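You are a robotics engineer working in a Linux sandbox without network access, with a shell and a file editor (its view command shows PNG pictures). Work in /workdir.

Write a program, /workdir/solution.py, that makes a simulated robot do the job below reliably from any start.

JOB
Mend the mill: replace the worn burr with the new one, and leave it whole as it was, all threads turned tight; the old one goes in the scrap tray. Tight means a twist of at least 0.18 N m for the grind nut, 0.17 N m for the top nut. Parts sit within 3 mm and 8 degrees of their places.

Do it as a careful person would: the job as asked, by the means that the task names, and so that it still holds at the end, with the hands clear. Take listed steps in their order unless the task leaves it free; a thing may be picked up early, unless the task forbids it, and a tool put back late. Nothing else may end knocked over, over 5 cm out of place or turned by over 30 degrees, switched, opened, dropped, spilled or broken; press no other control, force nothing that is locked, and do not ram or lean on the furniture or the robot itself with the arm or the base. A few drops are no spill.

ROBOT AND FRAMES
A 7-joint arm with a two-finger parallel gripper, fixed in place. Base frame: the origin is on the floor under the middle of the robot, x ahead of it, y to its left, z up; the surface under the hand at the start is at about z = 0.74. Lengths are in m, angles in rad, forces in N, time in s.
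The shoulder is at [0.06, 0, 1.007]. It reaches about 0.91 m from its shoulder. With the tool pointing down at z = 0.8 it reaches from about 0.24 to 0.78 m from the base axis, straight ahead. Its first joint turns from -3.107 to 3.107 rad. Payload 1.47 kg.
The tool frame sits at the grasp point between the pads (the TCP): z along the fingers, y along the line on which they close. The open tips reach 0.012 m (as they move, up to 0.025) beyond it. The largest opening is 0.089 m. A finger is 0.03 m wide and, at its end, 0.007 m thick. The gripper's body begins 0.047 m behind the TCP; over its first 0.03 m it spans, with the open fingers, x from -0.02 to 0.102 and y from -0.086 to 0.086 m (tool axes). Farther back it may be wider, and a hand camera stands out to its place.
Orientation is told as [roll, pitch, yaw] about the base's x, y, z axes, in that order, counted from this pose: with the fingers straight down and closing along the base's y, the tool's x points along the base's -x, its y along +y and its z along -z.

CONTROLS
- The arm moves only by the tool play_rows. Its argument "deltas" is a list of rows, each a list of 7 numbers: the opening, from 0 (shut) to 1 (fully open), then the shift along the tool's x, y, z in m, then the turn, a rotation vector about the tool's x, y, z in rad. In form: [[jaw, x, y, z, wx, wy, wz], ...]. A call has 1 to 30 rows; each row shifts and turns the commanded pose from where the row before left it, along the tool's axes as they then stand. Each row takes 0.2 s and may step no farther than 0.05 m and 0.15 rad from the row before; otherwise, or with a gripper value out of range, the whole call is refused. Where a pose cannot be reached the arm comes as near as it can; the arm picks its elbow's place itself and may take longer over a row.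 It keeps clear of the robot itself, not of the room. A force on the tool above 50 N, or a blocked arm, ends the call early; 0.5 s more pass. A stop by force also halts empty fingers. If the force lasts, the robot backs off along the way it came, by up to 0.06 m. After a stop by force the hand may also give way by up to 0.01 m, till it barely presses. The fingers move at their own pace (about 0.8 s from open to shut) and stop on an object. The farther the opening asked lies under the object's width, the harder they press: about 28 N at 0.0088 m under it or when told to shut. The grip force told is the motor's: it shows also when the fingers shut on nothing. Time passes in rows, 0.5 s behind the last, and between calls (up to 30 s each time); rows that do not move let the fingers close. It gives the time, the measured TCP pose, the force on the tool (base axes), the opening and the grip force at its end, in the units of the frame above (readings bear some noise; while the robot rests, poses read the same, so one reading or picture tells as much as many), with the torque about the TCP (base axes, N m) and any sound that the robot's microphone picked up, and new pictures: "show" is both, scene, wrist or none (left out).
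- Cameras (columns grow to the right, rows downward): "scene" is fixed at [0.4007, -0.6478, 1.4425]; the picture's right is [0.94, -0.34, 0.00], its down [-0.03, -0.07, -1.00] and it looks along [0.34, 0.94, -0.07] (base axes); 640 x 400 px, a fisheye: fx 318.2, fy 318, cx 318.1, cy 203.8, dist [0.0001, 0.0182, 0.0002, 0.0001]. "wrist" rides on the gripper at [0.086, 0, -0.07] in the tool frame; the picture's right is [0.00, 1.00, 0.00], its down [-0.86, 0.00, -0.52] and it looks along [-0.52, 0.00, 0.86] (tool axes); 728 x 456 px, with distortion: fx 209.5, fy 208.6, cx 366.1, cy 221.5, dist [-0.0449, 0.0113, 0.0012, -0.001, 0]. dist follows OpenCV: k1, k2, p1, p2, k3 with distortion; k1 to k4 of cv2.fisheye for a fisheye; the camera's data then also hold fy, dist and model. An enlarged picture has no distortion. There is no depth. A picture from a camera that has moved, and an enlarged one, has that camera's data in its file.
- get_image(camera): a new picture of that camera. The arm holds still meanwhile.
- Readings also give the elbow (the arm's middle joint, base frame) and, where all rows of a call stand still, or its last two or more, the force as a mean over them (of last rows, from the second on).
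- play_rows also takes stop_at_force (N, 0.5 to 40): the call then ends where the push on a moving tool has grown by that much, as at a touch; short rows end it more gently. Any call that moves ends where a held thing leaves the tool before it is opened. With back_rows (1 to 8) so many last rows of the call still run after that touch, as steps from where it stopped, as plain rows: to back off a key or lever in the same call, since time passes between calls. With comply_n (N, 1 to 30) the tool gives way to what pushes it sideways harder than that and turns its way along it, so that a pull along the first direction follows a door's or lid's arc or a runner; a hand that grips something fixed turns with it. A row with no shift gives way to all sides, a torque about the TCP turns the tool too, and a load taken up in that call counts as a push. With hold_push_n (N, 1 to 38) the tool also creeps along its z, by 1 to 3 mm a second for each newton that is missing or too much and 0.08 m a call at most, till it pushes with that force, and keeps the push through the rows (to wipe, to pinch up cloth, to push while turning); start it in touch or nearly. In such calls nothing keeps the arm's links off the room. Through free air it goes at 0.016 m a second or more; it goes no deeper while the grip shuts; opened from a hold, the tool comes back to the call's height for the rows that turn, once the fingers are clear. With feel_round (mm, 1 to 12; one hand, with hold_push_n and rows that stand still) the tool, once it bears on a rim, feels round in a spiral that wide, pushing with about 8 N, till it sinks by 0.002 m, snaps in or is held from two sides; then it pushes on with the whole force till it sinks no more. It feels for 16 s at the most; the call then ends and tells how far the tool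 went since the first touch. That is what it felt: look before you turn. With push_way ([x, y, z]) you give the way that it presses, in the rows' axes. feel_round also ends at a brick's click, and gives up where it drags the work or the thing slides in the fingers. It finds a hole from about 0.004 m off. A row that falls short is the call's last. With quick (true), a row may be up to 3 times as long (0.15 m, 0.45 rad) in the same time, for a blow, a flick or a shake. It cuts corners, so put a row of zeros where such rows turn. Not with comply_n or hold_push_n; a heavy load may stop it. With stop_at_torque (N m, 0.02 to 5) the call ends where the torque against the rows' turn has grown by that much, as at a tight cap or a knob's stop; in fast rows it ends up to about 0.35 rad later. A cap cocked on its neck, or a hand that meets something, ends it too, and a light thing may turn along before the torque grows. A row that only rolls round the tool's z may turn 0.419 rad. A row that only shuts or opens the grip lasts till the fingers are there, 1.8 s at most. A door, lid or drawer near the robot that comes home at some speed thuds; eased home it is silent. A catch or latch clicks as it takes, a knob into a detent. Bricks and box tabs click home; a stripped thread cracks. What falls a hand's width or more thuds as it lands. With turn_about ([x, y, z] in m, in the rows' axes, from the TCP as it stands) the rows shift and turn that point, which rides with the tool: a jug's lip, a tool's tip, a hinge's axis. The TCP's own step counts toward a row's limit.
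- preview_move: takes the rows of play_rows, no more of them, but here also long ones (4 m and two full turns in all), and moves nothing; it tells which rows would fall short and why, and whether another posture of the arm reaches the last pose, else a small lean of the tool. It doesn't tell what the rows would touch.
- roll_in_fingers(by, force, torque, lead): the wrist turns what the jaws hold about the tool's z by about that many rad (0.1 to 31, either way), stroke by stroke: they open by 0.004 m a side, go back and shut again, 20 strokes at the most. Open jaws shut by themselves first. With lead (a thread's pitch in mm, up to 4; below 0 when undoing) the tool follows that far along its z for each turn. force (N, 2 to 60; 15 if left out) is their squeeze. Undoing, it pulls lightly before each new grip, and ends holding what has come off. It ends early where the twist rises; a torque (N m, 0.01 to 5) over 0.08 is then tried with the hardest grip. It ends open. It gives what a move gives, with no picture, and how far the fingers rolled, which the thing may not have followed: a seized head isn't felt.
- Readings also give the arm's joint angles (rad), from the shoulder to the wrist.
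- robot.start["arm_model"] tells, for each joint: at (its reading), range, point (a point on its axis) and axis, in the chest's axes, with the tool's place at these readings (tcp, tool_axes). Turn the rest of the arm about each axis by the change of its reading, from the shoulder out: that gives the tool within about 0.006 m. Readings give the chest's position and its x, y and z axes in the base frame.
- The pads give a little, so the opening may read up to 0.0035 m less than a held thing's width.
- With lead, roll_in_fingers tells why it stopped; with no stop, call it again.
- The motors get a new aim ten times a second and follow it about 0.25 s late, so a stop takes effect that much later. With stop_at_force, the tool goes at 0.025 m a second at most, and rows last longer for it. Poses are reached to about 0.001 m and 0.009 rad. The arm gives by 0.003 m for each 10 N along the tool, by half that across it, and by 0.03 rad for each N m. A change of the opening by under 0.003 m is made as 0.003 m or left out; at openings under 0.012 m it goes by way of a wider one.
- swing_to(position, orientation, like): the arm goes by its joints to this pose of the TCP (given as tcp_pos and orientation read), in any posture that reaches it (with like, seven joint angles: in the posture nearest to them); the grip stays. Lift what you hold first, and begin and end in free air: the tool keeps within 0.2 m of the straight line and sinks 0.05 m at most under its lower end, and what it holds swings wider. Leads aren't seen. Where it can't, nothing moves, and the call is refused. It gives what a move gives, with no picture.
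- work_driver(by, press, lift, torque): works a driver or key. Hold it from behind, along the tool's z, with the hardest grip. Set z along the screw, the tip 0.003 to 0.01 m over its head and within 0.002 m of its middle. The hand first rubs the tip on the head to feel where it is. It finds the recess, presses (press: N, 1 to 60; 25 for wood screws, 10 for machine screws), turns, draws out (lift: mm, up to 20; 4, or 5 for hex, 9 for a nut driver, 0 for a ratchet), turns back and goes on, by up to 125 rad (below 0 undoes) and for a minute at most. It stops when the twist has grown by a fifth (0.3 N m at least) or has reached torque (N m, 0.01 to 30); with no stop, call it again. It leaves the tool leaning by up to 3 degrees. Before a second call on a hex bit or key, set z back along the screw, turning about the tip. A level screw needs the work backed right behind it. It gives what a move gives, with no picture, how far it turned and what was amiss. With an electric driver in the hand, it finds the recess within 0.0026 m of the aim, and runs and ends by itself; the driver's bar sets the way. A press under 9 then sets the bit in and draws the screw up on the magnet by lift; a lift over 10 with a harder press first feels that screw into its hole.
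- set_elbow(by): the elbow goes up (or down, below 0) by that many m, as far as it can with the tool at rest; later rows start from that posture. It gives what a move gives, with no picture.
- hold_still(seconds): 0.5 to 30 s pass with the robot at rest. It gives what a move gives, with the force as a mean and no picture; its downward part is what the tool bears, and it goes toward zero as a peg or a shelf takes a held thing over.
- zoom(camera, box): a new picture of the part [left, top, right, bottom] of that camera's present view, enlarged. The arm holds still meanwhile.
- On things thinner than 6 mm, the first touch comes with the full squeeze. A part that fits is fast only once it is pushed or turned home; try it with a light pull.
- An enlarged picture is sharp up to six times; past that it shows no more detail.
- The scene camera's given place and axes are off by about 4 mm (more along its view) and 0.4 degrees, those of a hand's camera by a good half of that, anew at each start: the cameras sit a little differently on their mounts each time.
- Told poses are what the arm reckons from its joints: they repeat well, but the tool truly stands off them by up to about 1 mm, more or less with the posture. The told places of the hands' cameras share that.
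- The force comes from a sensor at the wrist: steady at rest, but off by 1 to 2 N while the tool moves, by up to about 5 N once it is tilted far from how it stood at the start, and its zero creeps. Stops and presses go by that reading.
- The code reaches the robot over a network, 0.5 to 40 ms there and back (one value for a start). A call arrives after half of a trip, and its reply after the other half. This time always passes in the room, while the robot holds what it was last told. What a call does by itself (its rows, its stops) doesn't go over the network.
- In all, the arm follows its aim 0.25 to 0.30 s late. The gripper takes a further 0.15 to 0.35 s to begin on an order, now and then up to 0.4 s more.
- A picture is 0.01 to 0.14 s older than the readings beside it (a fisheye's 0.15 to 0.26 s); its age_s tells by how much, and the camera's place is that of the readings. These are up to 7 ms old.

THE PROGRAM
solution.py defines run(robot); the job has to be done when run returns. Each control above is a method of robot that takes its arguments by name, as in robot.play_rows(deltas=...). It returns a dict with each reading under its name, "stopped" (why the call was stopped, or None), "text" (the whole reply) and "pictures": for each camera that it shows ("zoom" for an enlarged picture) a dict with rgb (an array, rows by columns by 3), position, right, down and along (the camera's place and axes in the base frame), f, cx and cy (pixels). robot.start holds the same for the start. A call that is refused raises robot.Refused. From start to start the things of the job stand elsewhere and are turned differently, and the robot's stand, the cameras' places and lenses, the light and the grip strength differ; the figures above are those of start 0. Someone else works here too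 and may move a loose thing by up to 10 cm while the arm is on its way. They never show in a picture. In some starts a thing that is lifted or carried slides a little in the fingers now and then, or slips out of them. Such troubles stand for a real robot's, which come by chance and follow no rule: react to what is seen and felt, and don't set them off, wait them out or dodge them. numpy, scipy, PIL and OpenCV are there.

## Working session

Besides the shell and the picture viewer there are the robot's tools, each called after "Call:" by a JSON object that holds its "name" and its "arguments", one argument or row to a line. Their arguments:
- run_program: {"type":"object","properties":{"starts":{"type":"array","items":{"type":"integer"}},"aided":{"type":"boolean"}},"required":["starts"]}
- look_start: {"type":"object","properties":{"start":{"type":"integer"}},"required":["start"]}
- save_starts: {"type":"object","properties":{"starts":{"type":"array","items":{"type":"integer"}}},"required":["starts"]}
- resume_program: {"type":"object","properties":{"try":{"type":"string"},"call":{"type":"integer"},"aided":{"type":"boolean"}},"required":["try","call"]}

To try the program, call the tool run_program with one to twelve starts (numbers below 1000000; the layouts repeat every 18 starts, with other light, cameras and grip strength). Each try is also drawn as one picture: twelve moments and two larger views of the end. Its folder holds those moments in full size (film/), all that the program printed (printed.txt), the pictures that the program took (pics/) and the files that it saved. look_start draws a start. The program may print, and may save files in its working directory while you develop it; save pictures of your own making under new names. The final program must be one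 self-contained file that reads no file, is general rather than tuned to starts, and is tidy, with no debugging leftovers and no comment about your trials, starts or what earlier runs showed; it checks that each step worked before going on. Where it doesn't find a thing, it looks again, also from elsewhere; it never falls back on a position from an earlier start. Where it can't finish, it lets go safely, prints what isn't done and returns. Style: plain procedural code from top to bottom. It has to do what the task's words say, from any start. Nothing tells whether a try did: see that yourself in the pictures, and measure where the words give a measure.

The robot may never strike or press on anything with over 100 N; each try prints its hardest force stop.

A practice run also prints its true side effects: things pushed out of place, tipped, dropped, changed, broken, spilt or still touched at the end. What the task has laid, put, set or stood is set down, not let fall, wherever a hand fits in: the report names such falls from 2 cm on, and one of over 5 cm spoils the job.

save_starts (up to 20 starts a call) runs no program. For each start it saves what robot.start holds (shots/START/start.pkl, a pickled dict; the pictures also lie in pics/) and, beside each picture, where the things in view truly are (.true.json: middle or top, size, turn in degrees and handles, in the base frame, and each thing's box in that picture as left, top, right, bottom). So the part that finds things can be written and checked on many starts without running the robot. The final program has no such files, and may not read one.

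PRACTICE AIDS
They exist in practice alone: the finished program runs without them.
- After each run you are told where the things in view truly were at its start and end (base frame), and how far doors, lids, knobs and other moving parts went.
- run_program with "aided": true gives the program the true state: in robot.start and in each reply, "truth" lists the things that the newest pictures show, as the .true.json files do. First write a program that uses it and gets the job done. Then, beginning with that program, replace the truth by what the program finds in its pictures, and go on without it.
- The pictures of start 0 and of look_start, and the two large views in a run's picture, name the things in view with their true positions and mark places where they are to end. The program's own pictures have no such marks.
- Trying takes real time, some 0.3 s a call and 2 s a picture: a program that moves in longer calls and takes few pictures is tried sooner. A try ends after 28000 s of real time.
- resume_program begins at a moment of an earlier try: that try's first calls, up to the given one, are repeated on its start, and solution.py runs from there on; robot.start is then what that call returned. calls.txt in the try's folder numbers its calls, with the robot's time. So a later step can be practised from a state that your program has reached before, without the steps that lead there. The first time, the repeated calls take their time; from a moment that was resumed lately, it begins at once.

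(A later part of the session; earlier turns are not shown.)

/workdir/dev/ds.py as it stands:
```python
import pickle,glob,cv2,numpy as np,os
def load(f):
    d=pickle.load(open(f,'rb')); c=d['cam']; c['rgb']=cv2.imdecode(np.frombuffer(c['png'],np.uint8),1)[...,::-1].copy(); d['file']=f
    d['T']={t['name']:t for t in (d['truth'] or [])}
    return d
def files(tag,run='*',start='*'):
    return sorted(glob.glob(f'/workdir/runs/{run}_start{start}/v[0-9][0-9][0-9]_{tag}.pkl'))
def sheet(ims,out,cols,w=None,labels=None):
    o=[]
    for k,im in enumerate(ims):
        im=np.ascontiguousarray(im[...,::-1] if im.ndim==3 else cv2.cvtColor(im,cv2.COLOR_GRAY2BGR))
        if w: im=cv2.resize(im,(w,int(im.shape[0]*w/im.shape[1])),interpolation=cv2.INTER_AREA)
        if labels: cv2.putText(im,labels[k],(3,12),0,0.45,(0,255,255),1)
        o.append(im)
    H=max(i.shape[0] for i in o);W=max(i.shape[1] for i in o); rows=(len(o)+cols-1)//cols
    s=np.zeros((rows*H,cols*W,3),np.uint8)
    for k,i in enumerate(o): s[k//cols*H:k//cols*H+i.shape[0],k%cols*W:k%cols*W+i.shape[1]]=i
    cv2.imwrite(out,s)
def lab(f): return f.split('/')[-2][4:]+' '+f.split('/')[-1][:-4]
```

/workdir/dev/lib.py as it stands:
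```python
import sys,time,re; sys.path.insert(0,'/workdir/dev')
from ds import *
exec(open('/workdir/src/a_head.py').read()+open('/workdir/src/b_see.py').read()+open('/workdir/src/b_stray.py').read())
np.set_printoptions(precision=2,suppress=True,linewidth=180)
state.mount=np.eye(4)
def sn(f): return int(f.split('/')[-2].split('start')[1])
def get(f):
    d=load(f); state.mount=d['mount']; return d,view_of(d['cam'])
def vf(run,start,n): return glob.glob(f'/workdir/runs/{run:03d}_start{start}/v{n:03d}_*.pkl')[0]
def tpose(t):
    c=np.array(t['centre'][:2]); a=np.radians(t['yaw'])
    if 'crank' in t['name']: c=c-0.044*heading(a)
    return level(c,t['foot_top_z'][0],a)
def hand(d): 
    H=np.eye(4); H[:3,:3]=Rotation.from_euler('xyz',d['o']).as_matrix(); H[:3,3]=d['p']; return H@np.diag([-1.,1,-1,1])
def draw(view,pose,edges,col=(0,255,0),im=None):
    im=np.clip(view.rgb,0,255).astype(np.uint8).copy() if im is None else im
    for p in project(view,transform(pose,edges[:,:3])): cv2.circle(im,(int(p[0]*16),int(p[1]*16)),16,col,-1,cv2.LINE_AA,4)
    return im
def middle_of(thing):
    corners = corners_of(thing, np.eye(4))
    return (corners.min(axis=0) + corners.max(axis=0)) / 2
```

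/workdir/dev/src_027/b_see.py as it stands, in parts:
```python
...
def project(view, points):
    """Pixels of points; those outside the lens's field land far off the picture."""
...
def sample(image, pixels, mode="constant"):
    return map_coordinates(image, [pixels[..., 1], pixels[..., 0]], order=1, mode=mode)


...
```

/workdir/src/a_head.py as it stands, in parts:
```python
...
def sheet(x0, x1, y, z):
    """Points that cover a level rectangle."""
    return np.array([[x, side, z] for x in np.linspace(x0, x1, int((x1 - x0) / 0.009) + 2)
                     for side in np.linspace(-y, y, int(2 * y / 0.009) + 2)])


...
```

Call:
{"name": "run_program", "arguments": {
  "starts": [200,201,202,203],
  "aided": true
}}

```text
start 200: the program ran to its end; ended at 1891 s after 1192 calls; force stops 0; side effects: none; picture: runs/028_start200/film.png
truly, at the start (base frame, m): new burr middle [0.613, 0.283, 0.757], turned 37.0 degrees; bearing bridge middle [0.635, 0.08, 0.874], turned -90.0 degrees; mill crank middle [0.66, 0.044, 0.917], turned -55.0 degrees; grind nut middle [0.635, 0.08, 0.889], turned -90.0 degrees; top nut middle [0.635, 0.08, 0.92], turned -90.0 degrees; worn burr middle [0.635, 0.08, 0.848], turned -90.0 degrees; mill scrap top [0.665, -0.18, 0.744], turned -90.0 degrees
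truly, at the end (base frame, m): new burr middle [0.613, 0.283, 0.757], turned 37.0 degrees; bearing bridge middle [0.675, 0.092, 0.865], turned -64.0 degrees; mill crank middle [0.353, 0.06, 0.758], turned -166.0 degrees; grind nut middle [0.662, 0.068, 0.849], turned -66.0 degrees; top nut middle [0.615, 0.086, 0.853], turned 84.0 degrees; worn burr middle [0.634, 0.08, 0.848], turned -90.0 degrees; mill scrap top [0.665, -0.18, 0.744], turned -90.0 degrees; hand coffee mill middle [0.635, 0.08, 0.831], turned -90.0 degrees; coffee mill drawer middle [0.624, 0.08, 0.77], slid to 0.0 (shut 0.0, open 0.06); leaflet middle [0.849, 0.308, 0.873], turned -91.0 degrees; scrap tray middle [0.665, -0.18, 0.752], turned -90.0 degrees
truly, parts that move: coffee mill drawer slides from 0 (shut) to 60 (open) mm: 0 at the start, 0 to 0 on the way, 0 at the end
injected: top nut; looking for it
injected: crank; looking for it
injected: grind nut; looking for it
injected: bridge; looking for it
Stopped: the bridge could not be taken.
Not done: park the bridge
Not done: park the top nut
Not done: park the grind nut
Not done: scrap the worn burr
Not done: refit the new burr
Not done: refit the bridge
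Not done: refit the grind nut
Not done: refit the crank
Not done: refit the top nut

start 201: the program ran to its end; ended at 3414 s after 2031 calls; force stops 0; side effects: mill crank was dropped, not set down; mill bridge was dropped, not set down; mill wheel was dropped, not set down; picture: runs/028_start201/film.png
truly, at the start (base frame, m): new burr middle [0.587, 0.193, 0.757], turned -77.0 degrees; bearing bridge middle [0.635, 0.03, 0.874], turned -90.0 degrees; mill crank middle [0.66, -0.006, 0.917], turned -55.0 degrees; grind nut middle [0.635, 0.03, 0.889], turned -90.0 degrees; top nut middle [0.635, 0.03, 0.92], turned -90.0 degrees; worn burr middle [0.635, 0.03, 0.848], turned -90.0 degrees; mill scrap top [0.665, -0.23, 0.744], turned -90.0 degrees
truly, at the end (base frame, m): new burr middle [0.636, 0.03, 0.848], turned 143.0 degrees; bearing bridge middle [0.635, 0.029, 0.874], turned -91.0 degrees; mill crank middle [0.422, -0.128, 0.758], turned 165.0 degrees; grind nut middle [0.636, 0.03, 0.889], turned -86.0 degrees; top nut middle [0.394, 0.02, 0.749], turned -19.0 degrees; worn burr middle [0.666, -0.232, 0.761], turned 159.0 degrees; mill scrap top [0.665, -0.23, 0.744], turned -90.0 degrees; hand coffee mill middle [0.635, 0.03, 0.831], turned -90.0 degrees; coffee mill drawer middle [0.624, 0.03, 0.77], slid to 0.0 (shut 0.0, open 0.06); scrap tray middle [0.665, -0.23, 0.752], turned -90.0 degrees; leaflet middle [0.81, 0.353, 0.873], turned -105.0 degrees
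truly, parts that move: coffee mill drawer slides from 0 (shut) to 60 (open) mm: 0 at the start, 0 to 0 on the way, 0 at the end
injected: crank; looking for it
injected: grind nut; looking for it
injected: new burr; looking for it
injected: bridge; looking for it
injected: grind nut; looking for it
Stopped: the grind nut does not stay where it is put.
Not done: refit the grind nut
Not done: refit the crank
Not done: refit the top nut

start 202: the program ran to its end; ended at 443 s after 310 calls; force stops 0; side effects: none; picture: runs/028_start202/film.png
truly, at the start (base frame, m): new burr middle [0.507, 0.195, 0.757], turned -100.0 degrees; bearing bridge middle [0.685, 0.08, 0.874], turned -90.0 degrees; mill crank middle [0.71, 0.044, 0.917], turned -55.0 degrees; grind nut middle [0.685, 0.08, 0.889], turned -90.0 degrees; top nut middle [0.685, 0.08, 0.92], turned -90.0 degrees; worn burr middle [0.685, 0.08, 0.848], turned -90.0 degrees; mill scrap top [0.715, -0.18, 0.744], turned -90.0 degrees
truly, at the end (base frame, m): new burr middle [0.507, 0.195, 0.757], turned -100.0 degrees; bearing bridge middle [0.685, 0.08, 0.874], turned -90.0 degrees; mill crank middle [0.58, 0.059, 0.748], turned -98.0 degrees; grind nut middle [0.685, 0.08, 0.889], turned -90.0 degrees; top nut middle [0.516, -0.09, 0.749], turned -102.0 degrees; worn burr middle [0.685, 0.08, 0.848], turned -90.0 degrees; mill scrap top [0.735, -0.184, 0.744], turned -86.0 degrees; hand coffee mill middle [0.685, 0.08, 0.831], turned -90.0 degrees; coffee mill drawer middle [0.674, 0.08, 0.77], slid to 0.0 (shut 0.0, open 0.06); leaflet middle [0.933, 0.42, 0.873], turned -94.0 degrees
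truly, parts that move: coffee mill drawer slides from 0 (shut) to 60 (open) mm: 0 at the start, 0 to 0 on the way, 0 at the end
injected: top nut; looking for it
injected: crank; looking for it
Stopped: the crank is out of reach.
Not done: park the crank
Not done: park the grind nut
Not done: park the bridge
Not done: scrap the worn burr
Not done: refit the new burr
Not done: refit the bridge
Not done: refit the grind nut
Not done: refit the crank
Not done: refit the top nut

start 203: the program ran to its end; ended at 1627 s after 1124 calls; force stops 0; side effects: none; picture: runs/028_start203/film.png
truly, at the start (base frame, m): new burr middle [0.57, 0.162, 0.757], turned 35.0 degrees; bearing bridge middle [0.635, 0.03, 0.874], turned -90.0 degrees; mill crank middle [0.66, -0.006, 0.917], turned -55.0 degrees; grind nut middle [0.635, 0.03, 0.889], turned -90.0 degrees; top nut middle [0.635, 0.03, 0.92], turned -90.0 degrees; worn burr middle [0.635, 0.03, 0.848], turned -90.0 degrees; mill scrap top [0.665, -0.23, 0.744], turned -90.0 degrees
truly, at the end (base frame, m): new burr middle [0.634, 0.03, 0.848], turned 156.0 degrees; bearing bridge middle [0.635, 0.03, 0.874], turned -90.0 degrees; mill crank middle [0.658, -0.007, 0.916], turned -58.0 degrees; grind nut middle [0.635, 0.03, 0.889], turned 71.0 degrees; top nut middle [0.635, 0.03, 0.92], turned -106.0 degrees; worn burr middle [0.665, -0.233, 0.761], turned 159.0 degrees; mill scrap top [0.665, -0.23, 0.744], turned -90.0 degrees; hand coffee mill middle [0.635, 0.03, 0.831], turned -90.0 degrees; coffee mill drawer middle [0.624, 0.03, 0.77], slid to 0.0 (shut 0.0, open 0.06); scrap tray middle [0.665, -0.23, 0.752], turned -90.0 degrees; leaflet middle [0.889, 0.336, 0.873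], turned -83.0 degrees
truly, parts that move: coffee mill drawer slides from 0 (shut) to 60 (open) mm: 0 at the start, 0 to 0 on the way, 0 at the end
injected: top nut; looking for it
injected: new burr; looking for it
injected: bridge; looking for it
the bridge slipped out of the fingers; looking for it
the bridge slipped out of the fingers; looking for it
injected: top nut; looking for it
The mill is mended.
```

```bash
cd /workdir; for n in 203 202; do echo == $n; grep -E "INJECT|PLAN|SET|held gap|inspect|recover|take_fallen|NOTE|REFUSED|! |handle|END|in_tray" runs/028_start$n/log.txt | cut -c1-260; done
```

```text
== 203
  32.7 c29   > handle top nut,park
 161.2 c117    INJECT top nut [0.549 0.027]
 161.2 c117   ! park Slipped('injected: top nut')
 177.1 c127   > recover top nut
 208.9 c149     = inspect top nut,..,0.74 -> (<0.5822,-0.0473,0.7599 y179.2 t84.8>,0.06965)
 231.1 c161     = inspect top nut,..,0.841 -> (<0.6215,0.0105,0.8562 y-67.6 t75.4>,0.4184)
 231.1 c161    > take_fallen top nut
 231.1 c161     PLAN top nut est [0.613 0.007 0.859] tilt 75 TRUTH [0.618, 0.009, 0.851] tilt 164 yaw 79.0 v38 | pitch 0.10 lean -0.40 w 0.025 room -0.0110
 231.1 c161    ! take_fallen Covered()
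 231.1 c161   ! recover Covered()
 231.1 c161  > handle crank,park
 286.8 c207  > handle grind nut,park
 421.8 c296  > handle bridge,park
 457.3 c321  > handle top nut,park
 499.4 c355   > recover top nut
 532.6 c377     = inspect top nut,..,0.841 -> (<0.6133,0.0050,0.8606 y-39.3 t14.1>,0.5393)
 532.6 c377    > take_fallen top nut
 532.6 c377     PLAN top nut est [0.615 0.006 0.851] tilt 166 TRUTH [0.616, 0.007, 0.851] tilt 164 yaw 79.0 v85 | pitch -0.68 lean -0.06 w 0.025 room 0.0021
 554.9 c386    held gap 0.0248
 570.7 c393    SET <0.5710,0.3143,0.7684 y29.5 t88.6> q [0.803, 1.21, 0.384, 1.012, -1.262, 1.829, 2.4]
 593.0 c409   > recover top nut
 627.4 c431     = inspect top nut,..,0.74 -> (<0.5768,0.3161,0.7525 y32.7 t89.7>,0.7201)
 627.4 c431    > take_fallen top nut
 627.4 c431     PLAN top nut est [0.582 0.308 0.752] tilt 90 TRUTH [0.584, 0.309, 0.752] tilt 90 yaw -147.0 v97 | pitch -0.08 lean -0.05 w 0.025 room 0.0020
 647.3 c439    held gap 0.0239
 662.5 c446    SET <0.5723,0.3113,0.7547 y15.5 t20.2> q [1.094, 1.164, -0.208, 1.068, -0.791, 1.578, 2.29]
 697.5 c475  > handle worn burr,scrap
 739.7 c507    = in_tray worn burr -> True
 739.7 c507  > handle new burr,refit
 780.3 c542     NOTE None ['heard: thud'] [0.5619, 0.161, 0.9863]
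 784.1 c544     INJECT new burr [0.527 0.166]
 784.1 c544    ! put_on Slipped('injected: new burr')
 784.1 c544   ! refit Slipped('injected: new burr')
 801.6 c560   > recover new burr
 832.5 c581     = inspect new burr,..,0.74 -> (<0.5177,0.2433,0.7570 y175.2 t78.6>,0.6354)
 832.5 c581    > take_fallen new burr
 832.5 c581     PLAN new burr est [0.519 0.26  0.754] tilt 101 TRUTH [0.521, 0.26, 0.754] tilt 102 yaw -11.0 v131 | pitch -0.27 lean -0.03 w 0.021 room 0.0018
 849.5 c589    held gap 0.0204
 868.7 c596    SET <0.3347,-0.1378,0.7486 y-35.5 t19.8> q [0.503, 0.443, -0.272, 2.302, -0.677, 1.377, 2.763]
 927.8 c635  > handle bridge,refit
 958.1 c660     INJECT bridge [0.575 0.067]
 958.1 c660    ! put_on Slipped('injected: bridge')
 958.1 c660   ! refit Slipped('injected: bridge')
 993.9 c692   > recover bridge
1025.3 c713     = inspect bridge,..,0.74 -> (<0.4942,0.0734,0.7525 y-129.2 t85.2>,0.5988)
1025.3 c713    > take_fallen bridge
1025.3 c713     PLAN bridge est [0.501 0.068 0.752] tilt 95 TRUTH [0.504, 0.067, 0.751] tilt 90 yaw -129.0 v162 | pitch 0.15 lean 0.52 w 0.022 room -0.0078
1043.3 c722    < take_fallen FALSE
1064.0 c736   > recover bridge
1095.6 c758     = inspect bridge,..,0.74 -> (<0.4994,0.0789,0.7525 y-124.9 t87.4>,0.5568)
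1095.6 c758    > take_fallen bridge
1095.6 c758     PLAN bridge est [0.507 0.074 0.752] tilt 93 TRUTH [0.509, 0.074, 0.751] tilt 90 yaw -125.0 v173 | pitch 0.11 lean 0.54 w 0.022 room -0.0141
1115.2 c769    ! take_fallen Slipped('the bridge slipped out of the fingers')
1115.2 c769   ! recover Slipped('the bridge slipped out of the fingers')
1135.7 c783   > recover bridge
1166.4 c804     = inspect bridge,..,0.74 -> (<0.4983,0.0869,0.7524 y59.7 t88.3>,0.5712)
1166.4 c804    > take_fallen bridge
1166.4 c804     PLAN bridge est [0.506 0.082 0.752] tilt 92 TRUTH [0.508, 0.083, 0.751] tilt 90 yaw -120.0 v184 | pitch 0.09 lean 0.54 w 0.022 room -0.0169
1185.1 c815    ! take_fallen Slipped('the bridge slipped out of the fingers')
1185.1 c815   ! recover Slipped('the bridge slipped out of the fingers')
1236.5 c853  > handle grind nut,refit
1396.3 c951  > handle crank,refit
1441.4 c987  > handle top nut,refit
1467.1 c1010    NOTE None ['heard: thud'] [0.5861, 0.2436, 0.9671]
1471.1 c1012    INJECT top nut [0.582 0.27 ]
1471.1 c1012   ! put_on Slipped('injected: top nut')
1471.1 c1012  ! refit Slipped('injected: top nut')
1627.0 c1124 END mill truth [0.635, 0.03] z0.74 y-90.0 t0 (v248) crank truth [0.6347, 0.0303] z0.898 y-58.0 t0 (v248) top nut truth [0.635, 0.03] z0.91 y-106.0 t0 (v248) grind nut truth [0.635, 0.03] z0.883 y71.0 t0 (v248) bridge truth [0.635, 0.03] z0.865 y-9
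== 202
  33.2 c29   > handle top nut,park
 152.7 c115    NOTE None ['heard: thud'] [0.5137, -0.0805, 0.9697]
 156.4 c117    INJECT top nut [ 0.551 -0.053]
 156.4 c117   ! park Slipped('injected: top nut')
 172.5 c127   > recover top nut
 205.4 c149     = inspect top nut,..,0.74 -> (<0.6929,-0.2778,0.7402 y13.3 t0.9>,0.6028)
 205.4 c149    > take_fallen top nut
 205.4 c149     PLAN top nut est [ 0.693 -0.278  0.75 ] tilt 1 TRUTH [0.693, -0.278, 0.749] tilt 0 yaw -132.0 v35 | pitch -0.01 lean -0.00 w 0.025 room 0.0014
 227.4 c158    held gap 0.0243
 243.3 c165    SET <0.5154,-0.0897,0.7423 y42.1 t0.2> q [-0.278, 0.222, 0.082, 2.255, -0.033, 0.667, 1.976]
 276.5 c194  > handle crank,park
 297.9 c214    NOTE None ['heard: thud'] [0.4474, 0.0515, 0.9685]
 301.1 c216    INJECT crank [0.492 0.065]
 301.1 c216   ! park Slipped('injected: crank')
 319.4 c232   > recover crank
 350.9 c254     = inspect crank,..,0.74 -> (<0.5863,0.1052,0.7599 y-98.5 t11.6>,0.6449)
 350.9 c254    > take_fallen crank
 350.9 c254     PLAN crank est [0.575 0.018 0.755] tilt 168 TRUTH [0.58, 0.059, 0.748] tilt 165 yaw -98.0 v57 | pitch 0.75 lean 0.08 w 0.014 room 0.0023
 365.6 c262    < take_fallen FALSE
 382.3 c274   > recover crank
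 415.6 c296     = inspect crank,..,0.74 -> (<0.6911,-0.2030,0.7510 y83.4 t86.6>,0.05086)
 438.6 c308     = inspect crank,..,0.74 -> (<0.8711,0.3055,0.8441 y108.8 t7.7>,0.4622)
 438.6 c308    > take_fallen crank
 438.6 c308     ! plan_grip Failed('the crank is out of reach')
 438.6 c308    ! take_fallen Failed('the crank is out of reach')
 438.6 c308   ! recover Failed('the crank is out of reach')
 438.6 c308  ! handle Failed('the crank is out of reach')
 443.5 c310  END mill truth [0.685, 0.08] z0.74 y-90.0 t0 (v71) crank truth [0.5861, 0.1026] z0.716 y-98.0 t165 (v71) top nut truth [0.516, -0.09] z0.74 y-102.0 t0 (v71) grind nut truth [0.685, 0.08] z0.883 y-90.0 t0 (v71) bridge truth [0.685, 0.08] z0.865 y-9
```

```bash
cd /workdir; for n in 200 201; do echo == $n; grep -E "INJECT|PLAN|SET|held gap|inspect|take_fallen FALSE|NOTE|REFUSED|! handle|! recover|> handle|in_tray|run_down FALSE" runs/028_start$n/log.txt | cut -c1-230; done
```

```text
== 200
  34.1 c29   > handle top nut,park
 156.5 c117    INJECT top nut [0.558 0.078]
 204.2 c150     = inspect top nut,..,0.841 -> (<0.6063,0.0870,0.8535 y84.4 t86.6>,0.2894)
 333.4 c219     = inspect top nut,..,0.841 -> (<0.6242,0.0876,0.8533 y-84.3 t80.5>,0.2947)
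 333.4 c219     PLAN top nut est [0.615 0.086 0.855] tilt 81 TRUTH [0.615, 0.085, 0.853] tilt 90 yaw 84.0 v57 | pitch -0.72 lean -0.38 w 0.025 room -0.0500
 333.4 c219   ! recover Covered()
 333.4 c219  > handle crank,park
 359.9 c239    NOTE None ['heard: thud'] [0.5189, 0.0839, 0.9694]
 363.1 c241    INJECT crank [0.508 0.076]
 409.2 c273     = inspect crank,..,0.74 -> (<0.5515,0.0129,0.7542 y-99.6 t83.5>,0.6595)
 409.2 c273     PLAN crank est [ 0.517 -0.068  0.753] tilt 97 TRUTH [0.525, -0.028, 0.754] tilt 74 yaw -97.0 v70 | pitch -0.29 lean -0.01 w 0.025 room 0.0028
 426.9 c281    held gap 0.0255
 442.3 c288    SET <0.4377,0.0785,0.7440 y-166.5 t14.3> q [-0.154, 0.485, -0.372, 2.272, 0.84, 1.55, -2.946]
 476.9 c317  > handle grind nut,park
 600.9 c404    INJECT grind nut [0.63  0.077]
 671.1 c454     = inspect grind nut,..,0.841 -> (<0.6612,0.0682,0.8561 y29.0 t6.8>,0.4852)
 671.1 c454     PLAN grind nut est [0.661 0.067 0.85 ] tilt 173 TRUTH [0.662, 0.067, 0.849] tilt 6 yaw -66.0 v105 | pitch -0.58 lean -0.11 w 0.036 room -0.0140
 671.1 c454   ! recover Covered()
 671.1 c454  > handle bridge,park
 698.9 c475    INJECT bridge [0.618 0.064]
 816.8 c553     = inspect bridge,..,0.74 -> (<0.7618,0.2662,0.7572 y87.8 t10.4>,0.6128)
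 816.8 c553     PLAN bridge est [0.76  0.266 0.766] tilt 10 TRUTH [0.675, 0.092, 0.865] tilt 171 yaw -64.0 v133 | pitch -0.18 lean -0.16 w 0.022 room 0.0076
 834.0 c561    < take_fallen FALSE
 956.0 c634     = inspect bridge,..,0.865 -> (<0.6778,0.0763,0.8935 y58.5 t56.9>,0.1844)
 956.0 c634     PLAN bridge est [0.671 0.079 0.898] tilt 57 TRUTH [0.675, 0.092, 0.865] tilt 171 yaw -64.0 v156 | pitch -0.18 lean -0.49 w 0.022 room -0.0021
 973.2 c642    < take_fallen FALSE
1076.4 c713     = inspect bridge,..,0.74 -> (<0.1186,0.4784,1.0475 y-93.4 t20.3>,0.6027)
1076.4 c713     PLAN bridge est [0.12  0.476 1.039] tilt 160 TRUTH [0.675, 0.092, 0.865] tilt 171 yaw -64.0 v179 | pitch -0.82 lean -0.20 w 0.022 room 0.2572
1098.7 c722    < take_fallen FALSE
1167.2 c763     = inspect bridge,..,0.74 -> (<0.7667,0.3224,0.7817 y-98.0 t27.0>,0.5808)
1167.2 c763     PLAN bridge est [0.763 0.321 0.79 ] tilt 27 TRUTH [0.675, 0.092, 0.865] tilt 171 yaw -64.0 v191 | pitch -0.37 lean 0.01 w 0.022 room 0.0444
1183.2 c771    < take_fallen FALSE
1309.9 c845     = inspect bridge,..,0.865 -> (<0.6546,0.0944,0.8934 y33.7 t22.2>,0.1683)
1309.9 c845     PLAN bridge est [0.652 0.092 0.902] tilt 22 TRUTH [0.675, 0.092, 0.865] tilt 171 yaw -64.0 v214 | pitch -0.01 lean -0.01 w 0.022 room 0.0312
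1327.3 c853    < take_fallen FALSE
1500.7 c959     = inspect bridge,..,0.865 -> (<0.6543,0.0932,0.8986 y34.1 t22.5>,0.168)
1500.7 c959     PLAN bridge est [0.657 0.096 0.89 ] tilt 157 TRUTH [0.675, 0.092, 0.865] tilt 171 yaw -64.0 v247 | pitch 0.34 lean -0.07 w 0.022 room 0.0137
1519.2 c967    < take_fallen FALSE
1693.8 c1073    = inspect bridge,..,0.865 -> (<0.6794,0.0761,0.8998 y61.2 t59.8>,0.1873)
1693.8 c1073    PLAN bridge est [0.672 0.078 0.904] tilt 60 TRUTH [0.675, 0.092, 0.865] tilt 171 yaw -64.0 v280 | pitch 0.26 lean -0.09 w 0.022 room 0.0445
1710.0 c1081   < take_fallen FALSE
1870.6 c1181    = inspect bridge,..,0.865 -> (<0.6795,0.0765,0.8950 y-122.5 t59.4>,0.1843)
1870.6 c1181    PLAN bridge est [0.672 0.079 0.9  ] tilt 59 TRUTH [0.675, 0.092, 0.865] tilt 171 yaw -64.0 v312 | pitch -0.31 lean -0.49 w 0.022 room -0.0051
1888.1 c1189   < take_fallen FALSE
1888.1 c1189 ! handle Failed('the bridge could not be taken')
== 201
  32.4 c29   > handle top nut,park
 162.0 c117  > handle crank,park
 184.1 c137    NOTE None ['heard: thud'] [0.4974, -0.1206, 0.9681]
 187.4 c139    INJECT crank [ 0.525 -0.082]
 234.8 c174     = inspect crank,..,0.74 -> (<0.4515,-0.0646,0.7511 y-32.3 t80.0>,0.5423)
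 234.8 c174     PLAN crank est [ 0.535 -0.093  0.753] tilt 80 TRUTH [0.497, -0.073, 0.754] tilt 74 yaw -32.0 v42 | pitch 0.20 lean -0.02 w 0.025 room 0.0060
 250.9 c182    held gap 0.0259
 268.7 c189    SET <0.5078,-0.1512,0.7457 y159.4 t25.4> q [0.068, 0.604, 0.225, 2.028, -0.913, 1.564, 2.789]
 304.1 c218  > handle grind nut,park
 433.6 c302    NOTE None ['heard: thud'] [0.4457, 0.1718, 0.9697]
 437.4 c304    INJECT grind nut [0.478 0.154]
 471.3 c333  > handle bridge,park
 506.0 c358  > handle worn burr,scrap
 546.4 c390    = in_tray worn burr -> True
 546.4 c390  > handle new burr,refit
 571.3 c413     NOTE None ['heard: thud'] [0.6465, 0.0559, 0.9902]
 574.0 c415     NOTE None ['out of reach, approached as far as the arm can: row 1 (row 1: the arm is stretched; short by 0.008 m and 0.0 rad)'] [0.6477, 0.056, 0.9969]
 575.0 c415     INJECT new burr [0.616 0.097]
 643.0 c470     = inspect new burr,..,0.74 -> (<0.5210,0.1916,0.7753 y-82.4 t1.8>,0.6551)
 643.0 c470     PLAN new burr est [0.521 0.191 0.758] tilt 178 TRUTH [0.52, 0.192, 0.757] tilt 180 yaw -171.0 v104 | pitch -0.71 lean -0.01 w 0.034 room 0.0026
 665.9 c478    held gap 0.0331
 683.9 c485    SET <0.4920,-0.2759,0.7588 y12.5 t71.6> q [0.08, 1.201, -0.456, 1.056, -0.386, 1.754, 2.342]
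 737.0 c523     = inspect new burr,..,0.74 -> (<0.4887,-0.2800,0.7573 y-60.8 t78.1>,0.5508)
 737.0 c523     PLAN new burr est [ 0.474 -0.288  0.754] tilt 102 TRUTH [0.473, -0.287, 0.753] tilt 102 yaw 122.0 v116 | pitch -0.28 lean 0.01 w 0.021 room 0.0021
 758.2 c531    held gap 0.0205
 773.5 c538    SET <0.4883,-0.2788,0.7488 y-55.1 t20.3> q [-0.068, 1.127, -0.176, 1.054, -0.604, 1.838, 2.431]
 832.1 c577  > handle bridge,refit
 856.6 c600     NOTE None ['heard: thud'] [0.56, 0.2374, 0.9691]
 860.5 c602     INJECT bridge [0.537 0.269]
 909.9 c640  > handle grind nut,refit
 935.4 c663     NOTE None ['heard: thud'] [0.4942, 0.1332, 0.9688]
 938.7 c665     INJECT grind nut [0.473 0.158]
 987.0 c702     = inspect grind nut,..,0.74 -> (<0.4761,0.2606,0.7586 y99.0 t89.6>,0.7278)
 987.0 c702     PLAN grind nut est [0.482 0.262 0.759] tilt 90 TRUTH [0.481, 0.261, 0.758] tilt 90 yaw -81.0 v156 | pitch -0.36 lean -0.01 w 0.036 room 0.0014
1005.5 c710    held gap 0.0356
1021.6 c717    SET <0.4660,0.1997,0.7555 y32.2 t2.9> q [1.054, 0.738, -0.075, 1.819, -0.85, 1.471, 2.628]
1310.1 c869    < run_down FALSE
1597.8 c1025   < run_down FALSE
1955.3 c1223   < run_down FALSE
2280.8 c1397   < run_down FALSE
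2597.1 c1571   < run_down FALSE
2898.9 c1733   < run_down FALSE
3408.8 c2026   < run_down FALSE
3411.7 c2028 ! handle Failed('the grind nut does not stay where it is put')
```

```bash
cd /workdir; awk '$1>1020 && $1<1420' runs/028_start201/log.txt | cut -c1-200 | head -60; awk '$1>1075 && $1<1200' runs/028_start201/moves.txt | cut -c1-200 | grep stop_at | head -14
```

```text
1021.6 c717    SET <0.4660,0.1997,0.7555 y32.2 t2.9> q [1.054, 0.738, -0.075, 1.819, -0.85, 1.471, 2.628]
1021.6 c717   > search_from grind nut,[0.466, 0.1997],0
1028.3 c721    = match brass v157 -> (<0.4660,0.1997,0.7400 y0.0 t0.0>,0.9936)
1029.3 c723    = sight grind nut -> <0.4670,0.1988,0.7407 y0.0 t0.0> sup 0.64 v158 truth [0.466, 0.199] z0.74 y123.0 t180 (v158)
1029.3 c723   > pick_up grind nut
1029.3 c723    = choose_grip grind nut -> <0.0000,0.0000,0.0255 y30.0 t0.0>
1035.1 c729    = sight grind nut -> <0.4671,0.1984,0.7399 y-0.0 t0.1> sup 0.53 v159 truth [0.466, 0.199] z0.74 y123.0 t180 (v159)
1039.5 c733    = sight grind nut -> <0.4670,0.1983,0.7399 y-0.0 t0.1> sup 0.56 v160 truth [0.466, 0.199] z0.74 y123.0 t180 (v160)
1042.8 c736     = sight grind nut -> <0.4670,0.1981,0.7399 y0.0 t0.1> sup 0.52 v161 truth [0.466, 0.198] z0.74 y123.0 t180 (v161)
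1042.8 c736    = close_on grind nut,<0.0000,0.0000,0.0255 y30.0 t0.0> -> True
1044.5 c737   > refit grind nut
1044.5 c737    > put_on grind nut
1050.6 c741     = mill_in_place  -> True <0.6360,0.0298,0.8650 y90.0 t0.0> sup [0.73] v162 truth [0.635, 0.03] z0.74 y-90.0 t0 (v162)
1051.7 c743     = sight grind nut -> <0.6352,0.0293,0.9399 y90.5 t0.2> sup 0.52 v163 truth [0.634, 0.03] z0.94 y-147.0 t180 (v163)
1060.1 c746     = feel_down 1.58,0.892 -> True
1060.1 c746    > start_thread grind nut
1067.7 c749     = sight grind nut -> <0.6361,0.0293,0.8855 y-144.4 t0.5> sup 0.57 v164 truth [0.635, 0.029] z0.885 y-22.0 t180 (v164)
1067.7 c749    > run_down grind nut
1077.5 c755     = sight grind nut -> <0.6365,0.0303,0.8834 y-114.5 t1.1> sup 0.54 v165 truth [0.636, 0.03] z0.883 y103.0 t179 (v165)
1089.6 c761     = sight grind nut -> <0.6360,0.0298,0.8834 y-114.5 t0.2> sup 0.59 v166 truth [0.635, 0.03] z0.883 y-131.0 t180 (v166)
1101.5 c767     = sight grind nut -> <0.6364,0.0301,0.8832 y-114.5 t0.8> sup 0.51 v167 truth [0.636, 0.03] z0.883 y-7.0 t179 (v167)
1114.3 c773     = sight grind nut -> <0.6360,0.0297,0.8832 y-114.5 t0.7> sup 0.55 v168 truth [0.635, 0.03] z0.883 y118.0 t179 (v168)
1126.6 c779     = sight grind nut -> <0.6364,0.0299,0.8831 y-114.5 t0.7> sup 0.60 v169 truth [0.636, 0.03] z0.883 y-118.0 t179 (v169)
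1139.4 c785     = sight grind nut -> <0.6363,0.0297,0.8832 y-114.5 t0.6> sup 0.52 v170 truth [0.636, 0.03] z0.883 y7.0 t179 (v170)
1151.7 c791     = sight grind nut -> <0.6364,0.0298,0.8831 y-114.5 t0.3> sup 0.60 v171 truth [0.635, 0.03] z0.883 y132.0 t180 (v171)
1164.1 c797     = sight grind nut -> <0.6363,0.0303,0.8834 y-114.5 t0.7> sup 0.53 v172 truth [0.635, 0.03] z0.883 y-101.0 t179 (v172)
1176.0 c803     = sight grind nut -> <0.6364,0.0298,0.8836 y-114.5 t0.2> sup 0.53 v173 truth [0.635, 0.03] z0.883 y23.0 t180 (v173)
1187.6 c809     = sight grind nut -> <0.6362,0.0297,0.8834 y-114.5 t0.1> sup 0.54 v174 truth [0.635, 0.03] z0.883 y147.0 t180 (v174)
1199.8 c815     = sight grind nut -> <0.6364,0.0303,0.8832 y-114.5 t0.4> sup 0.54 v175 truth [0.635, 0.03] z0.883 y-88.0 t180 (v175)
1212.2 c821     = sight grind nut -> <0.6364,0.0299,0.8836 y-114.5 t0.4> sup 0.51 v176 truth [0.635, 0.03] z0.883 y37.0 t180 (v176)
1224.6 c827     = sight grind nut -> <0.6365,0.0302,0.8834 y-114.5 t0.3> sup 0.52 v177 truth [0.635, 0.03] z0.883 y162.0 t180 (v177)
1236.6 c833     = sight grind nut -> <0.6365,0.0303,0.8834 y-114.5 t0.1> sup 0.48 v178 truth [0.635, 0.03] z0.883 y-73.0 t180 (v178)
1248.8 c839     = sight grind nut -> <0.6359,0.0293,0.8836 y-114.5 t0.0> sup 0.56 v179 truth [0.635, 0.03] z0.883 y52.0 t180 (v179)
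1260.7 c845     = sight grind nut -> <0.6364,0.0303,0.8831 y-114.5 t0.5> sup 0.48 v180 truth [0.636, 0.03] z0.883 y177.0 t180 (v180)
1272.6 c851     = sight grind nut -> <0.6366,0.0302,0.8834 y-114.5 t0.4> sup 0.55 v181 truth [0.635, 0.03] z0.883 y-58.0 t180 (v181)
1285.7 c857     = sight grind nut -> <0.6359,0.0293,0.8833 y-114.5 t0.2> sup 0.47 v182 truth [0.635, 0.03] z0.883 y67.0 t180 (v182)
1298.1 c863     = sight grind nut -> <0.6366,0.0302,0.8831 y-114.5 t0.9> sup 0.54 v183 truth [0.636, 0.03] z0.883 y-169.0 t179 (v183)
1310.1 c869     = sight grind nut -> <0.6363,0.0301,0.8831 y-114.5 t0.2> sup 0.48 v184 truth [0.635, 0.03] z0.883 y-41.0 t180 (v184)
1310.1 c869    < run_down FALSE
1312.8 c871   < refit FALSE
1312.8 c871   > search_shaft grind nut
1317.1 c876    = mill_in_place  -> True <0.6361,0.0297,0.8650 y90.0 t0.0> sup [0.89] v185 truth [0.635, 0.03] z0.74 y-90.0 t0 (v185)
1318.2 c878    = sight grind nut -> <0.6362,0.0298,0.8833 y-114.5 t0.2> sup 0.68 v186 truth [0.635, 0.03] z0.883 y-41.0 t180 (v186)
1318.2 c878   > take_off grind nut
1318.2 c878    > grip_on_shaft grind nut
1320.3 c881     = mill_in_place  -> True <0.6361,0.0296,0.8650 y90.0 t0.0> sup [0.87] v187 truth [0.635, 0.03] z0.74 y-90.0 t0 (v187)
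1326.6 c886      = sight grind nut -> <0.6364,0.0297,0.8832 y-114.5 t0.6> sup 0.51 v188 truth [0.635, 0.03] z0.883 y-41.0 t180 (v188)
1326.6 c886     = close_on grind nut,<0.0000,0.0000,0.0255 y0.0 t0.0> -> True
1326.6 c886    > unscrew grind nut
1330.6 c889     = sight grind nut -> None sup 0.45 v189 truth [0.635, 0.03] z0.884 y-166.0 t179 (v189)
1334.4 c892     = comes_free  -> True F [0.0, 0.5, -1.1]
1336.8 c893    = lift_off  -> True
1336.8 c893   > refit grind nut
1336.8 c893    > put_on grind nut
1339.3 c897     = mill_in_place  -> True <0.6358,0.0295,0.8650 y90.0 t0.0> sup [0.71] v190 truth [0.635, 0.03] z0.74 y-90.0 t0 (v190)
1340.4 c899     = sight grind nut -> <0.6365,0.0296,0.9399 y120.4 t0.5> sup 0.47 v191 truth [0.636, 0.03] z0.94 y-166.0 t179 (v191)
1348.9 c902     = feel_down 2.102,0.892 -> True
1348.9 c902    > start_thread grind nut
1356.5 c905     = sight grind nut -> None sup 0.44 v192 truth [0.635, 0.029] z0.885 y-41.0 t180 (v192)
1356.5 c905    > run_down grind nut
1076.5 c753 run_down_grindnut play_rows n10 {'stop_at_torque': 0.12} p[0.6361, 0.0301, 0.9106] o[0.002, 0.002, 1.142] F[0.1, 0.7, 1.2] T[-0.03, -0.04, -0.05] gap0.0356 q[0.639, 0.511, -0.721, 1.655, 0
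1088.6 c759 run_down_grindnut play_rows n21 {'stop_at_torque': 0.12} p[0.6359, 0.0303, 0.9095] o[0.002, -0.002, 1.14] F[-0.8, 0.8, 2.8] T[-0.01, 0.03, -0.05] gap0.0349 q[0.646, 0.513, -0.728, 1.662, 0
1100.5 c765 run_down_grindnut play_rows n21 {'stop_at_torque': 0.12} p[0.6363, 0.0304, 0.9092] o[0.003, 0.002, 1.14] F[-0.6, 0.4, 2.7] T[-0.02, -0.08, -0.03] gap0.0353 q[0.627, 0.51, -0.705, 1.656, 0.
1113.3 c771 run_down_grindnut play_rows n21 {'stop_at_torque': 0.12} p[0.636, 0.0304, 0.9085] o[0.0, 0.0, 1.14] F[1.5, 0.7, 1.0] T[-0.05, 0.03, -0.03] gap0.0356 q[0.625, 0.504, -0.7, 1.662, 0.356, 1.1
1125.6 c777 run_down_grindnut play_rows n21 {'stop_at_torque': 0.12} p[0.6361, 0.0298, 0.9093] o[0.002, 0.002, 1.14] F[0.5, 0.8, 3.9] T[-0.06, -0.01, -0.02] gap0.036 q[0.642, 0.513, -0.724, 1.66, 0.36
1138.4 c783 run_down_grindnut play_rows n21 {'stop_at_torque': 0.12} p[0.6362, 0.0303, 0.9086] o[0.0, 0.0, 1.143] F[0.3, 0.9, 1.9] T[-0.07, -0.01, -0.06] gap0.036 q[0.63, 0.506, -0.707, 1.663, 0.36, 1
1150.7 c789 run_down_grindnut play_rows n21 {'stop_at_torque': 0.12} p[0.6359, 0.0294, 0.9081] o[0.004, -0.004, 1.15] F[0.3, 0.4, -0.2] T[-0.03, 0.03, -0.05] gap0.0356 q[0.618, 0.503, -0.693, 1.663, 0
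1163.1 c795 run_down_grindnut play_rows n21 {'stop_at_torque': 0.12} p[0.636, 0.0301, 0.9085] o[0.003, 0.0, 1.141] F[0.1, 1.0, 2.4] T[-0.04, 0.01, -0.04] gap0.0349 q[0.632, 0.511, -0.71, 1.658, 0.365,
1175.0 c801 run_down_grindnut play_rows n21 {'stop_at_torque': 0.12} p[0.6358, 0.03, 0.9088] o[0.002, -0.002, 1.143] F[0.0, 0.5, 2.9] T[-0.05, 0.01, -0.04] gap0.0353 q[0.625, 0.504, -0.7, 1.662, 0.356
1186.6 c807 run_down_grindnut play_rows n21 {'stop_at_torque': 0.12} p[0.6358, 0.0299, 0.9088] o[0.002, -0.002, 1.142] F[-0.6, 0.6, 2.4] T[-0.03, 0.04, -0.04] gap0.0356 q[0.616, 0.501, -0.689, 1.663, 
1198.8 c813 run_down_grindnut play_rows n21 {'stop_at_torque': 0.12} p[0.6362, 0.0302, 0.9095] o[0.002, -0.002, 1.149] F[-0.8, 1.4, 4.3] T[-0.02, -0.04, -0.04] gap0.036 q[0.618, 0.503, -0.693, 1.66, 0
```

```bash
cd /workdir; grep -h "sight grind nut" runs/028_start203/log.txt | awk '{print $11,$12,$13}' | tr '\n' ';' | cut -c1-600; cd dev; cat > g9.py <<'E'
from lib import *
ims=[];L=[]
fs=[vf(28,201,159),vf(28,201,160),vf(28,201,161)]+files('pick_up_grindnut','028',203)[:3]+[f for f in files('odd_grindnut','027',11)[1::2]]+files('pick_up_grindnut','027',11)[:3]
for f in fs:
    d,v=get(f); t=d['T'].get('grind nut'); c=np.array(t['centre'])+[0,0,0.006]
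    ax=np.linspace(-0.022,0.022,300); P=np.stack(np.meshgrid(ax,ax)+[np.zeros((300,300))],-1)+c if False else np.dstack([*np.meshgrid(ax,ax),np.zeros((300,300))])+c
    ims.append(np.dstack([sample(d['cam']['rgb'][...,k].astype(np.float32),project(v,P)) for k in range(3)]).astype(np.uint8)); L.append(f"tilt {t['tilt']}")
sheet(ims,'/tmp/c.png',6,None,L)
E
python g9.py
```

```text
sup 0.58 v49;sup 0.71 v51;sup 0.65 v52;sup 0.65 v53;sup 0.69 v54;sup 0.66 v55;sup 0.66 v56;sup 0.66 v57;sup 0.67 v58;sup 0.65 v59;sup 0.71 v60;sup 0.74 v61;sup 0.88 v62;sup 1.00 v195;sup 0.93 v196;sup 0.91 v197;sup 0.85 v198;sup 0.85 v200;sup 0.73 v201;sup 0.67 v202;sup 0.60 v203;sup 0.65 v204;sup 0.76 v205;sup 0.75 v206;sup 0.64 v207;sup 0.68 v208;sup 0.65 v209;sup 0.67 v210;sup 0.58 v212;Traceback (most recent call last):
  File "/workdir/dev/g9.py", line 8, in <module>
    sheet(ims,'/tmp/c.png',6,None,L)
    ~~~~~^^^^^^^^^^^^^^^^^^^^^^^^^^^
TypeError: sheet() takes 4 positional arguments but 5 were given
```

View /tmp/c.png

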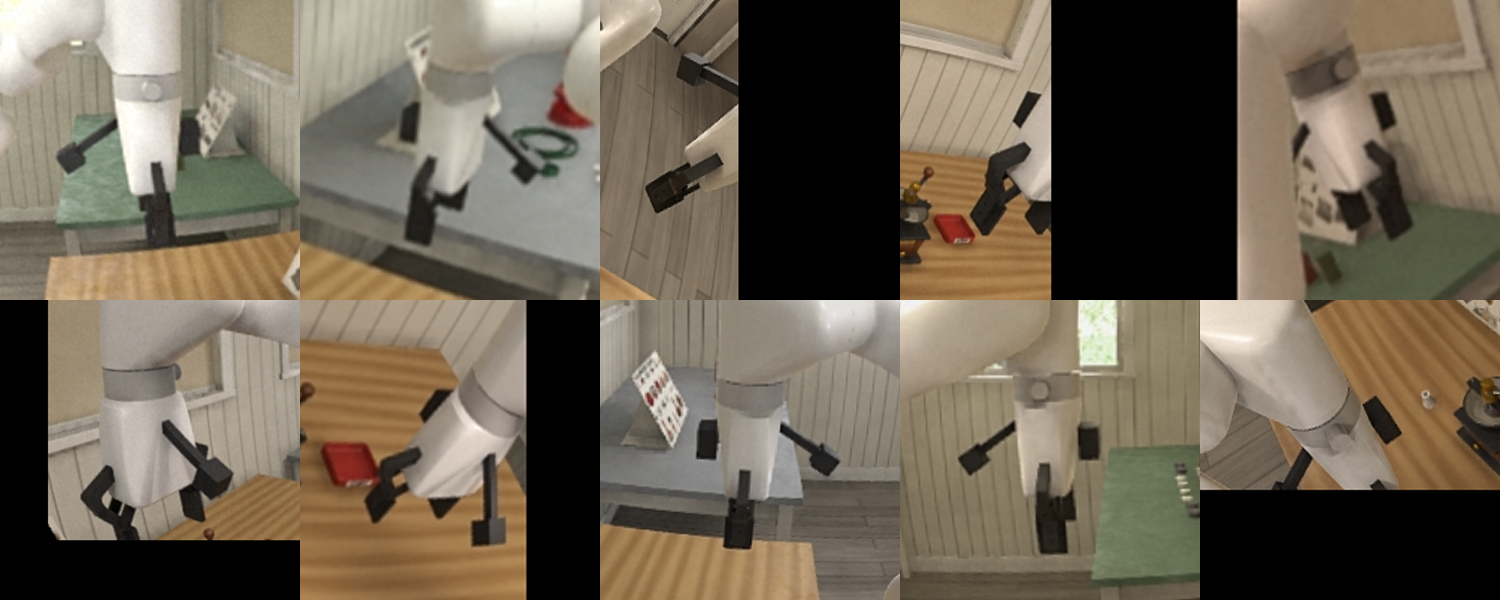

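```bash
cd /workdir; sed -i 's/\bsheet(/plate(/g' src/a_head.py; cd dev; python g9.py
```

```text
(no output)
```

View /tmp/c.png

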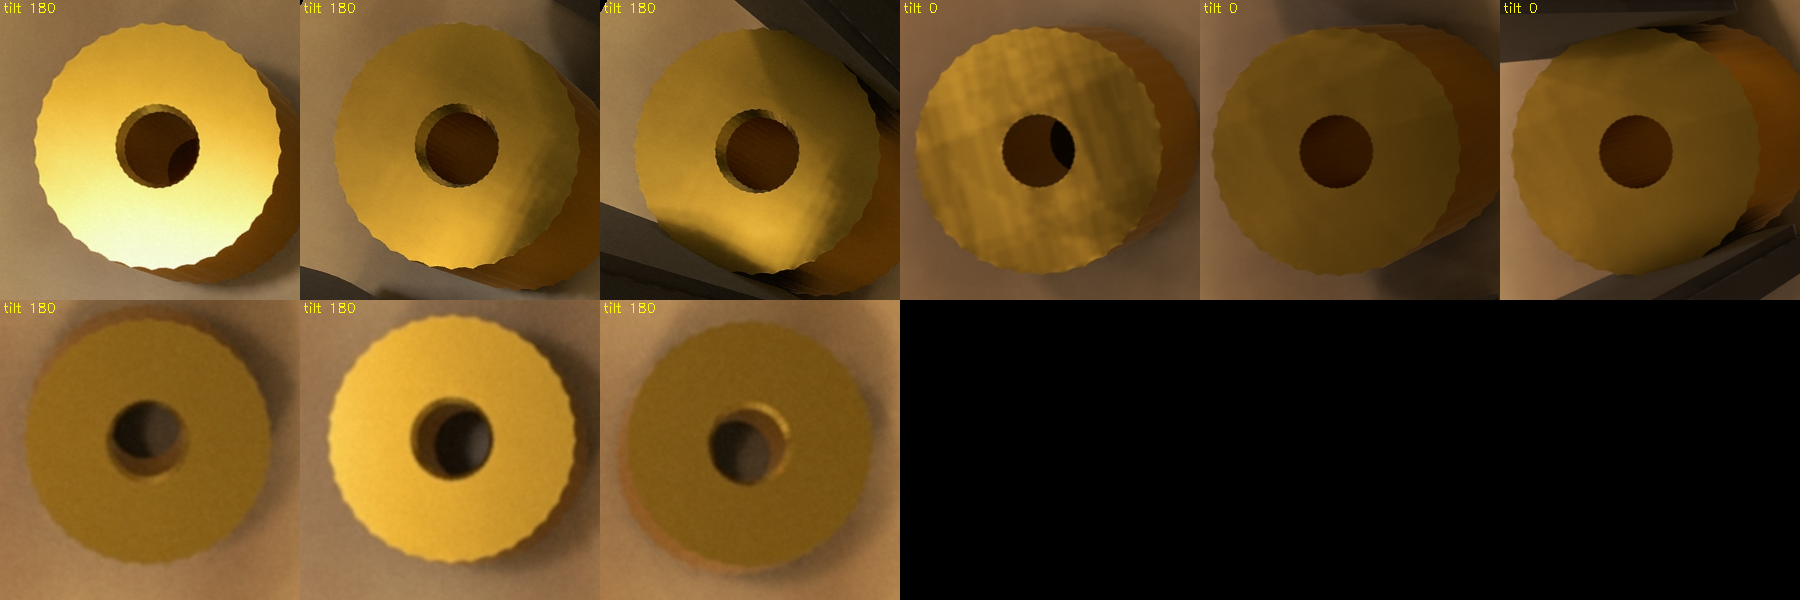

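```bash
cd /workdir; awk '$1>350 && $1<368' runs/028_start202/moves.txt | cut -c1-260; cd dev; cat > g9.py <<'E'
from lib import *
ims=[];L=[]
for s,ns in ((202,(55,56,57,63,64,65)),(200,(154,155,156,128,129,130)),(203,(160,161,162))):
  for n in ns:
    f=vf(28,s,n); d=load(f); ims.append(d['cam']['rgb']); L.append(lab(f))
sheet(ims,'/tmp/c.png',3,520,L)
E
python g9.py
```

```text
 356.5 c255 take_fallen_crank play_rows n5 {} p[0.576, 0.0432, 1.0307] o[0.002, -0.002, -1.679] F[0.2, 0.1, 0.7] T[-0.02, 0.02, 0.02] gap0.0256 q[0.005, 0.133, 0.086, 1.698, -0.014, 1.311, -1.368]  []
 357.2 c256 take_fallen_crank swing_to n0 {} p[0.5759, 0.043, 1.0306] o[0.002, -0.002, -1.677] F[0.4, 0.0, 0.5] T[-0.01, 0.04, 0.01] gap0.0256 q[0.003, 0.133, 0.086, 1.698, -0.014, 1.311, -1.372]  []
 358.9 c257 take_fallen_crank play_rows n6 {} p[0.5763, 0.043, 1.0307] o[0.105, 0.752, -1.63] F[-0.1, -0.4, 0.9] T[-0.04, 0.06, 0.03] gap0.0256 q[-0.213, 0.091, -0.005, 1.901, 0.803, 1.274, -1.983]  []
 360.2 c258 take_fallen_crank play_rows n4 {} p[0.5761, 0.0426, 0.9016] o[0.105, 0.752, -1.63] F[0.0, -0.2, 0.9] T[-0.05, 0.06, 0.02] gap0.0256 q[-0.206, 0.25, 0.016, 2.049, 0.908, 1.052, -2.22]  []
 361.5 c259 take_fallen_crank play_rows n4 {} p[0.5764, 0.0428, 0.8321] o[0.103, 0.752, -1.632] F[0.3, -0.1, 1.0] T[-0.08, 0.13, 0.05] gap0.0256 q[-0.211, 0.386, 0.037, 2.066, 0.984, 0.948, -2.353]  []
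 364.1 c260 take_fallen_crank play_rows n13 {'stop_at_force': 4} p[0.5761, 0.043, 0.8] o[0.107, 0.751, -1.632] F[0.1, -0.2, 0.7] T[-0.05, 0.08, 0.05] gap0.0256 q[-0.215, 0.456, 0.051, 2.063, 1.025, 0.901, -2.416] stopped in row 10: the force on the tool change
 364.8 c261 take_fallen_crank play_rows n1 {} p[0.5762, 0.0429, 0.8013] o[0.105, 0.751, -1.632] F[0.1, -0.2, 0.5] T[-0.02, 0.08, 0.04] gap0.0256 q[-0.215, 0.454, 0.051, 2.061, 1.021, 0.904, -2.412]  []
 365.6 c262 take_fallen_crank play_rows n1 {} p[0.5762, 0.0429, 0.8012] o[0.103, 0.75, -1.632] F[0.2, -0.5, 0.6] T[0.01, 0.08, 0.06] gap0.0256 q[-0.215, 0.454, 0.051, 2.061, 1.019, 0.904, -2.412]  []
 367.3 c263 search_from_crank play_rows n6 {} p[0.5758, 0.0419, 1.0303] o[0.103, 0.749, -1.635] F[-0.1, -0.4, 0.1] T[0.04, 0.04, 0.03] gap0.0256 q[-0.23, 0.089, 0.01, 1.902, 0.798, 1.272, -1.979]  []
```

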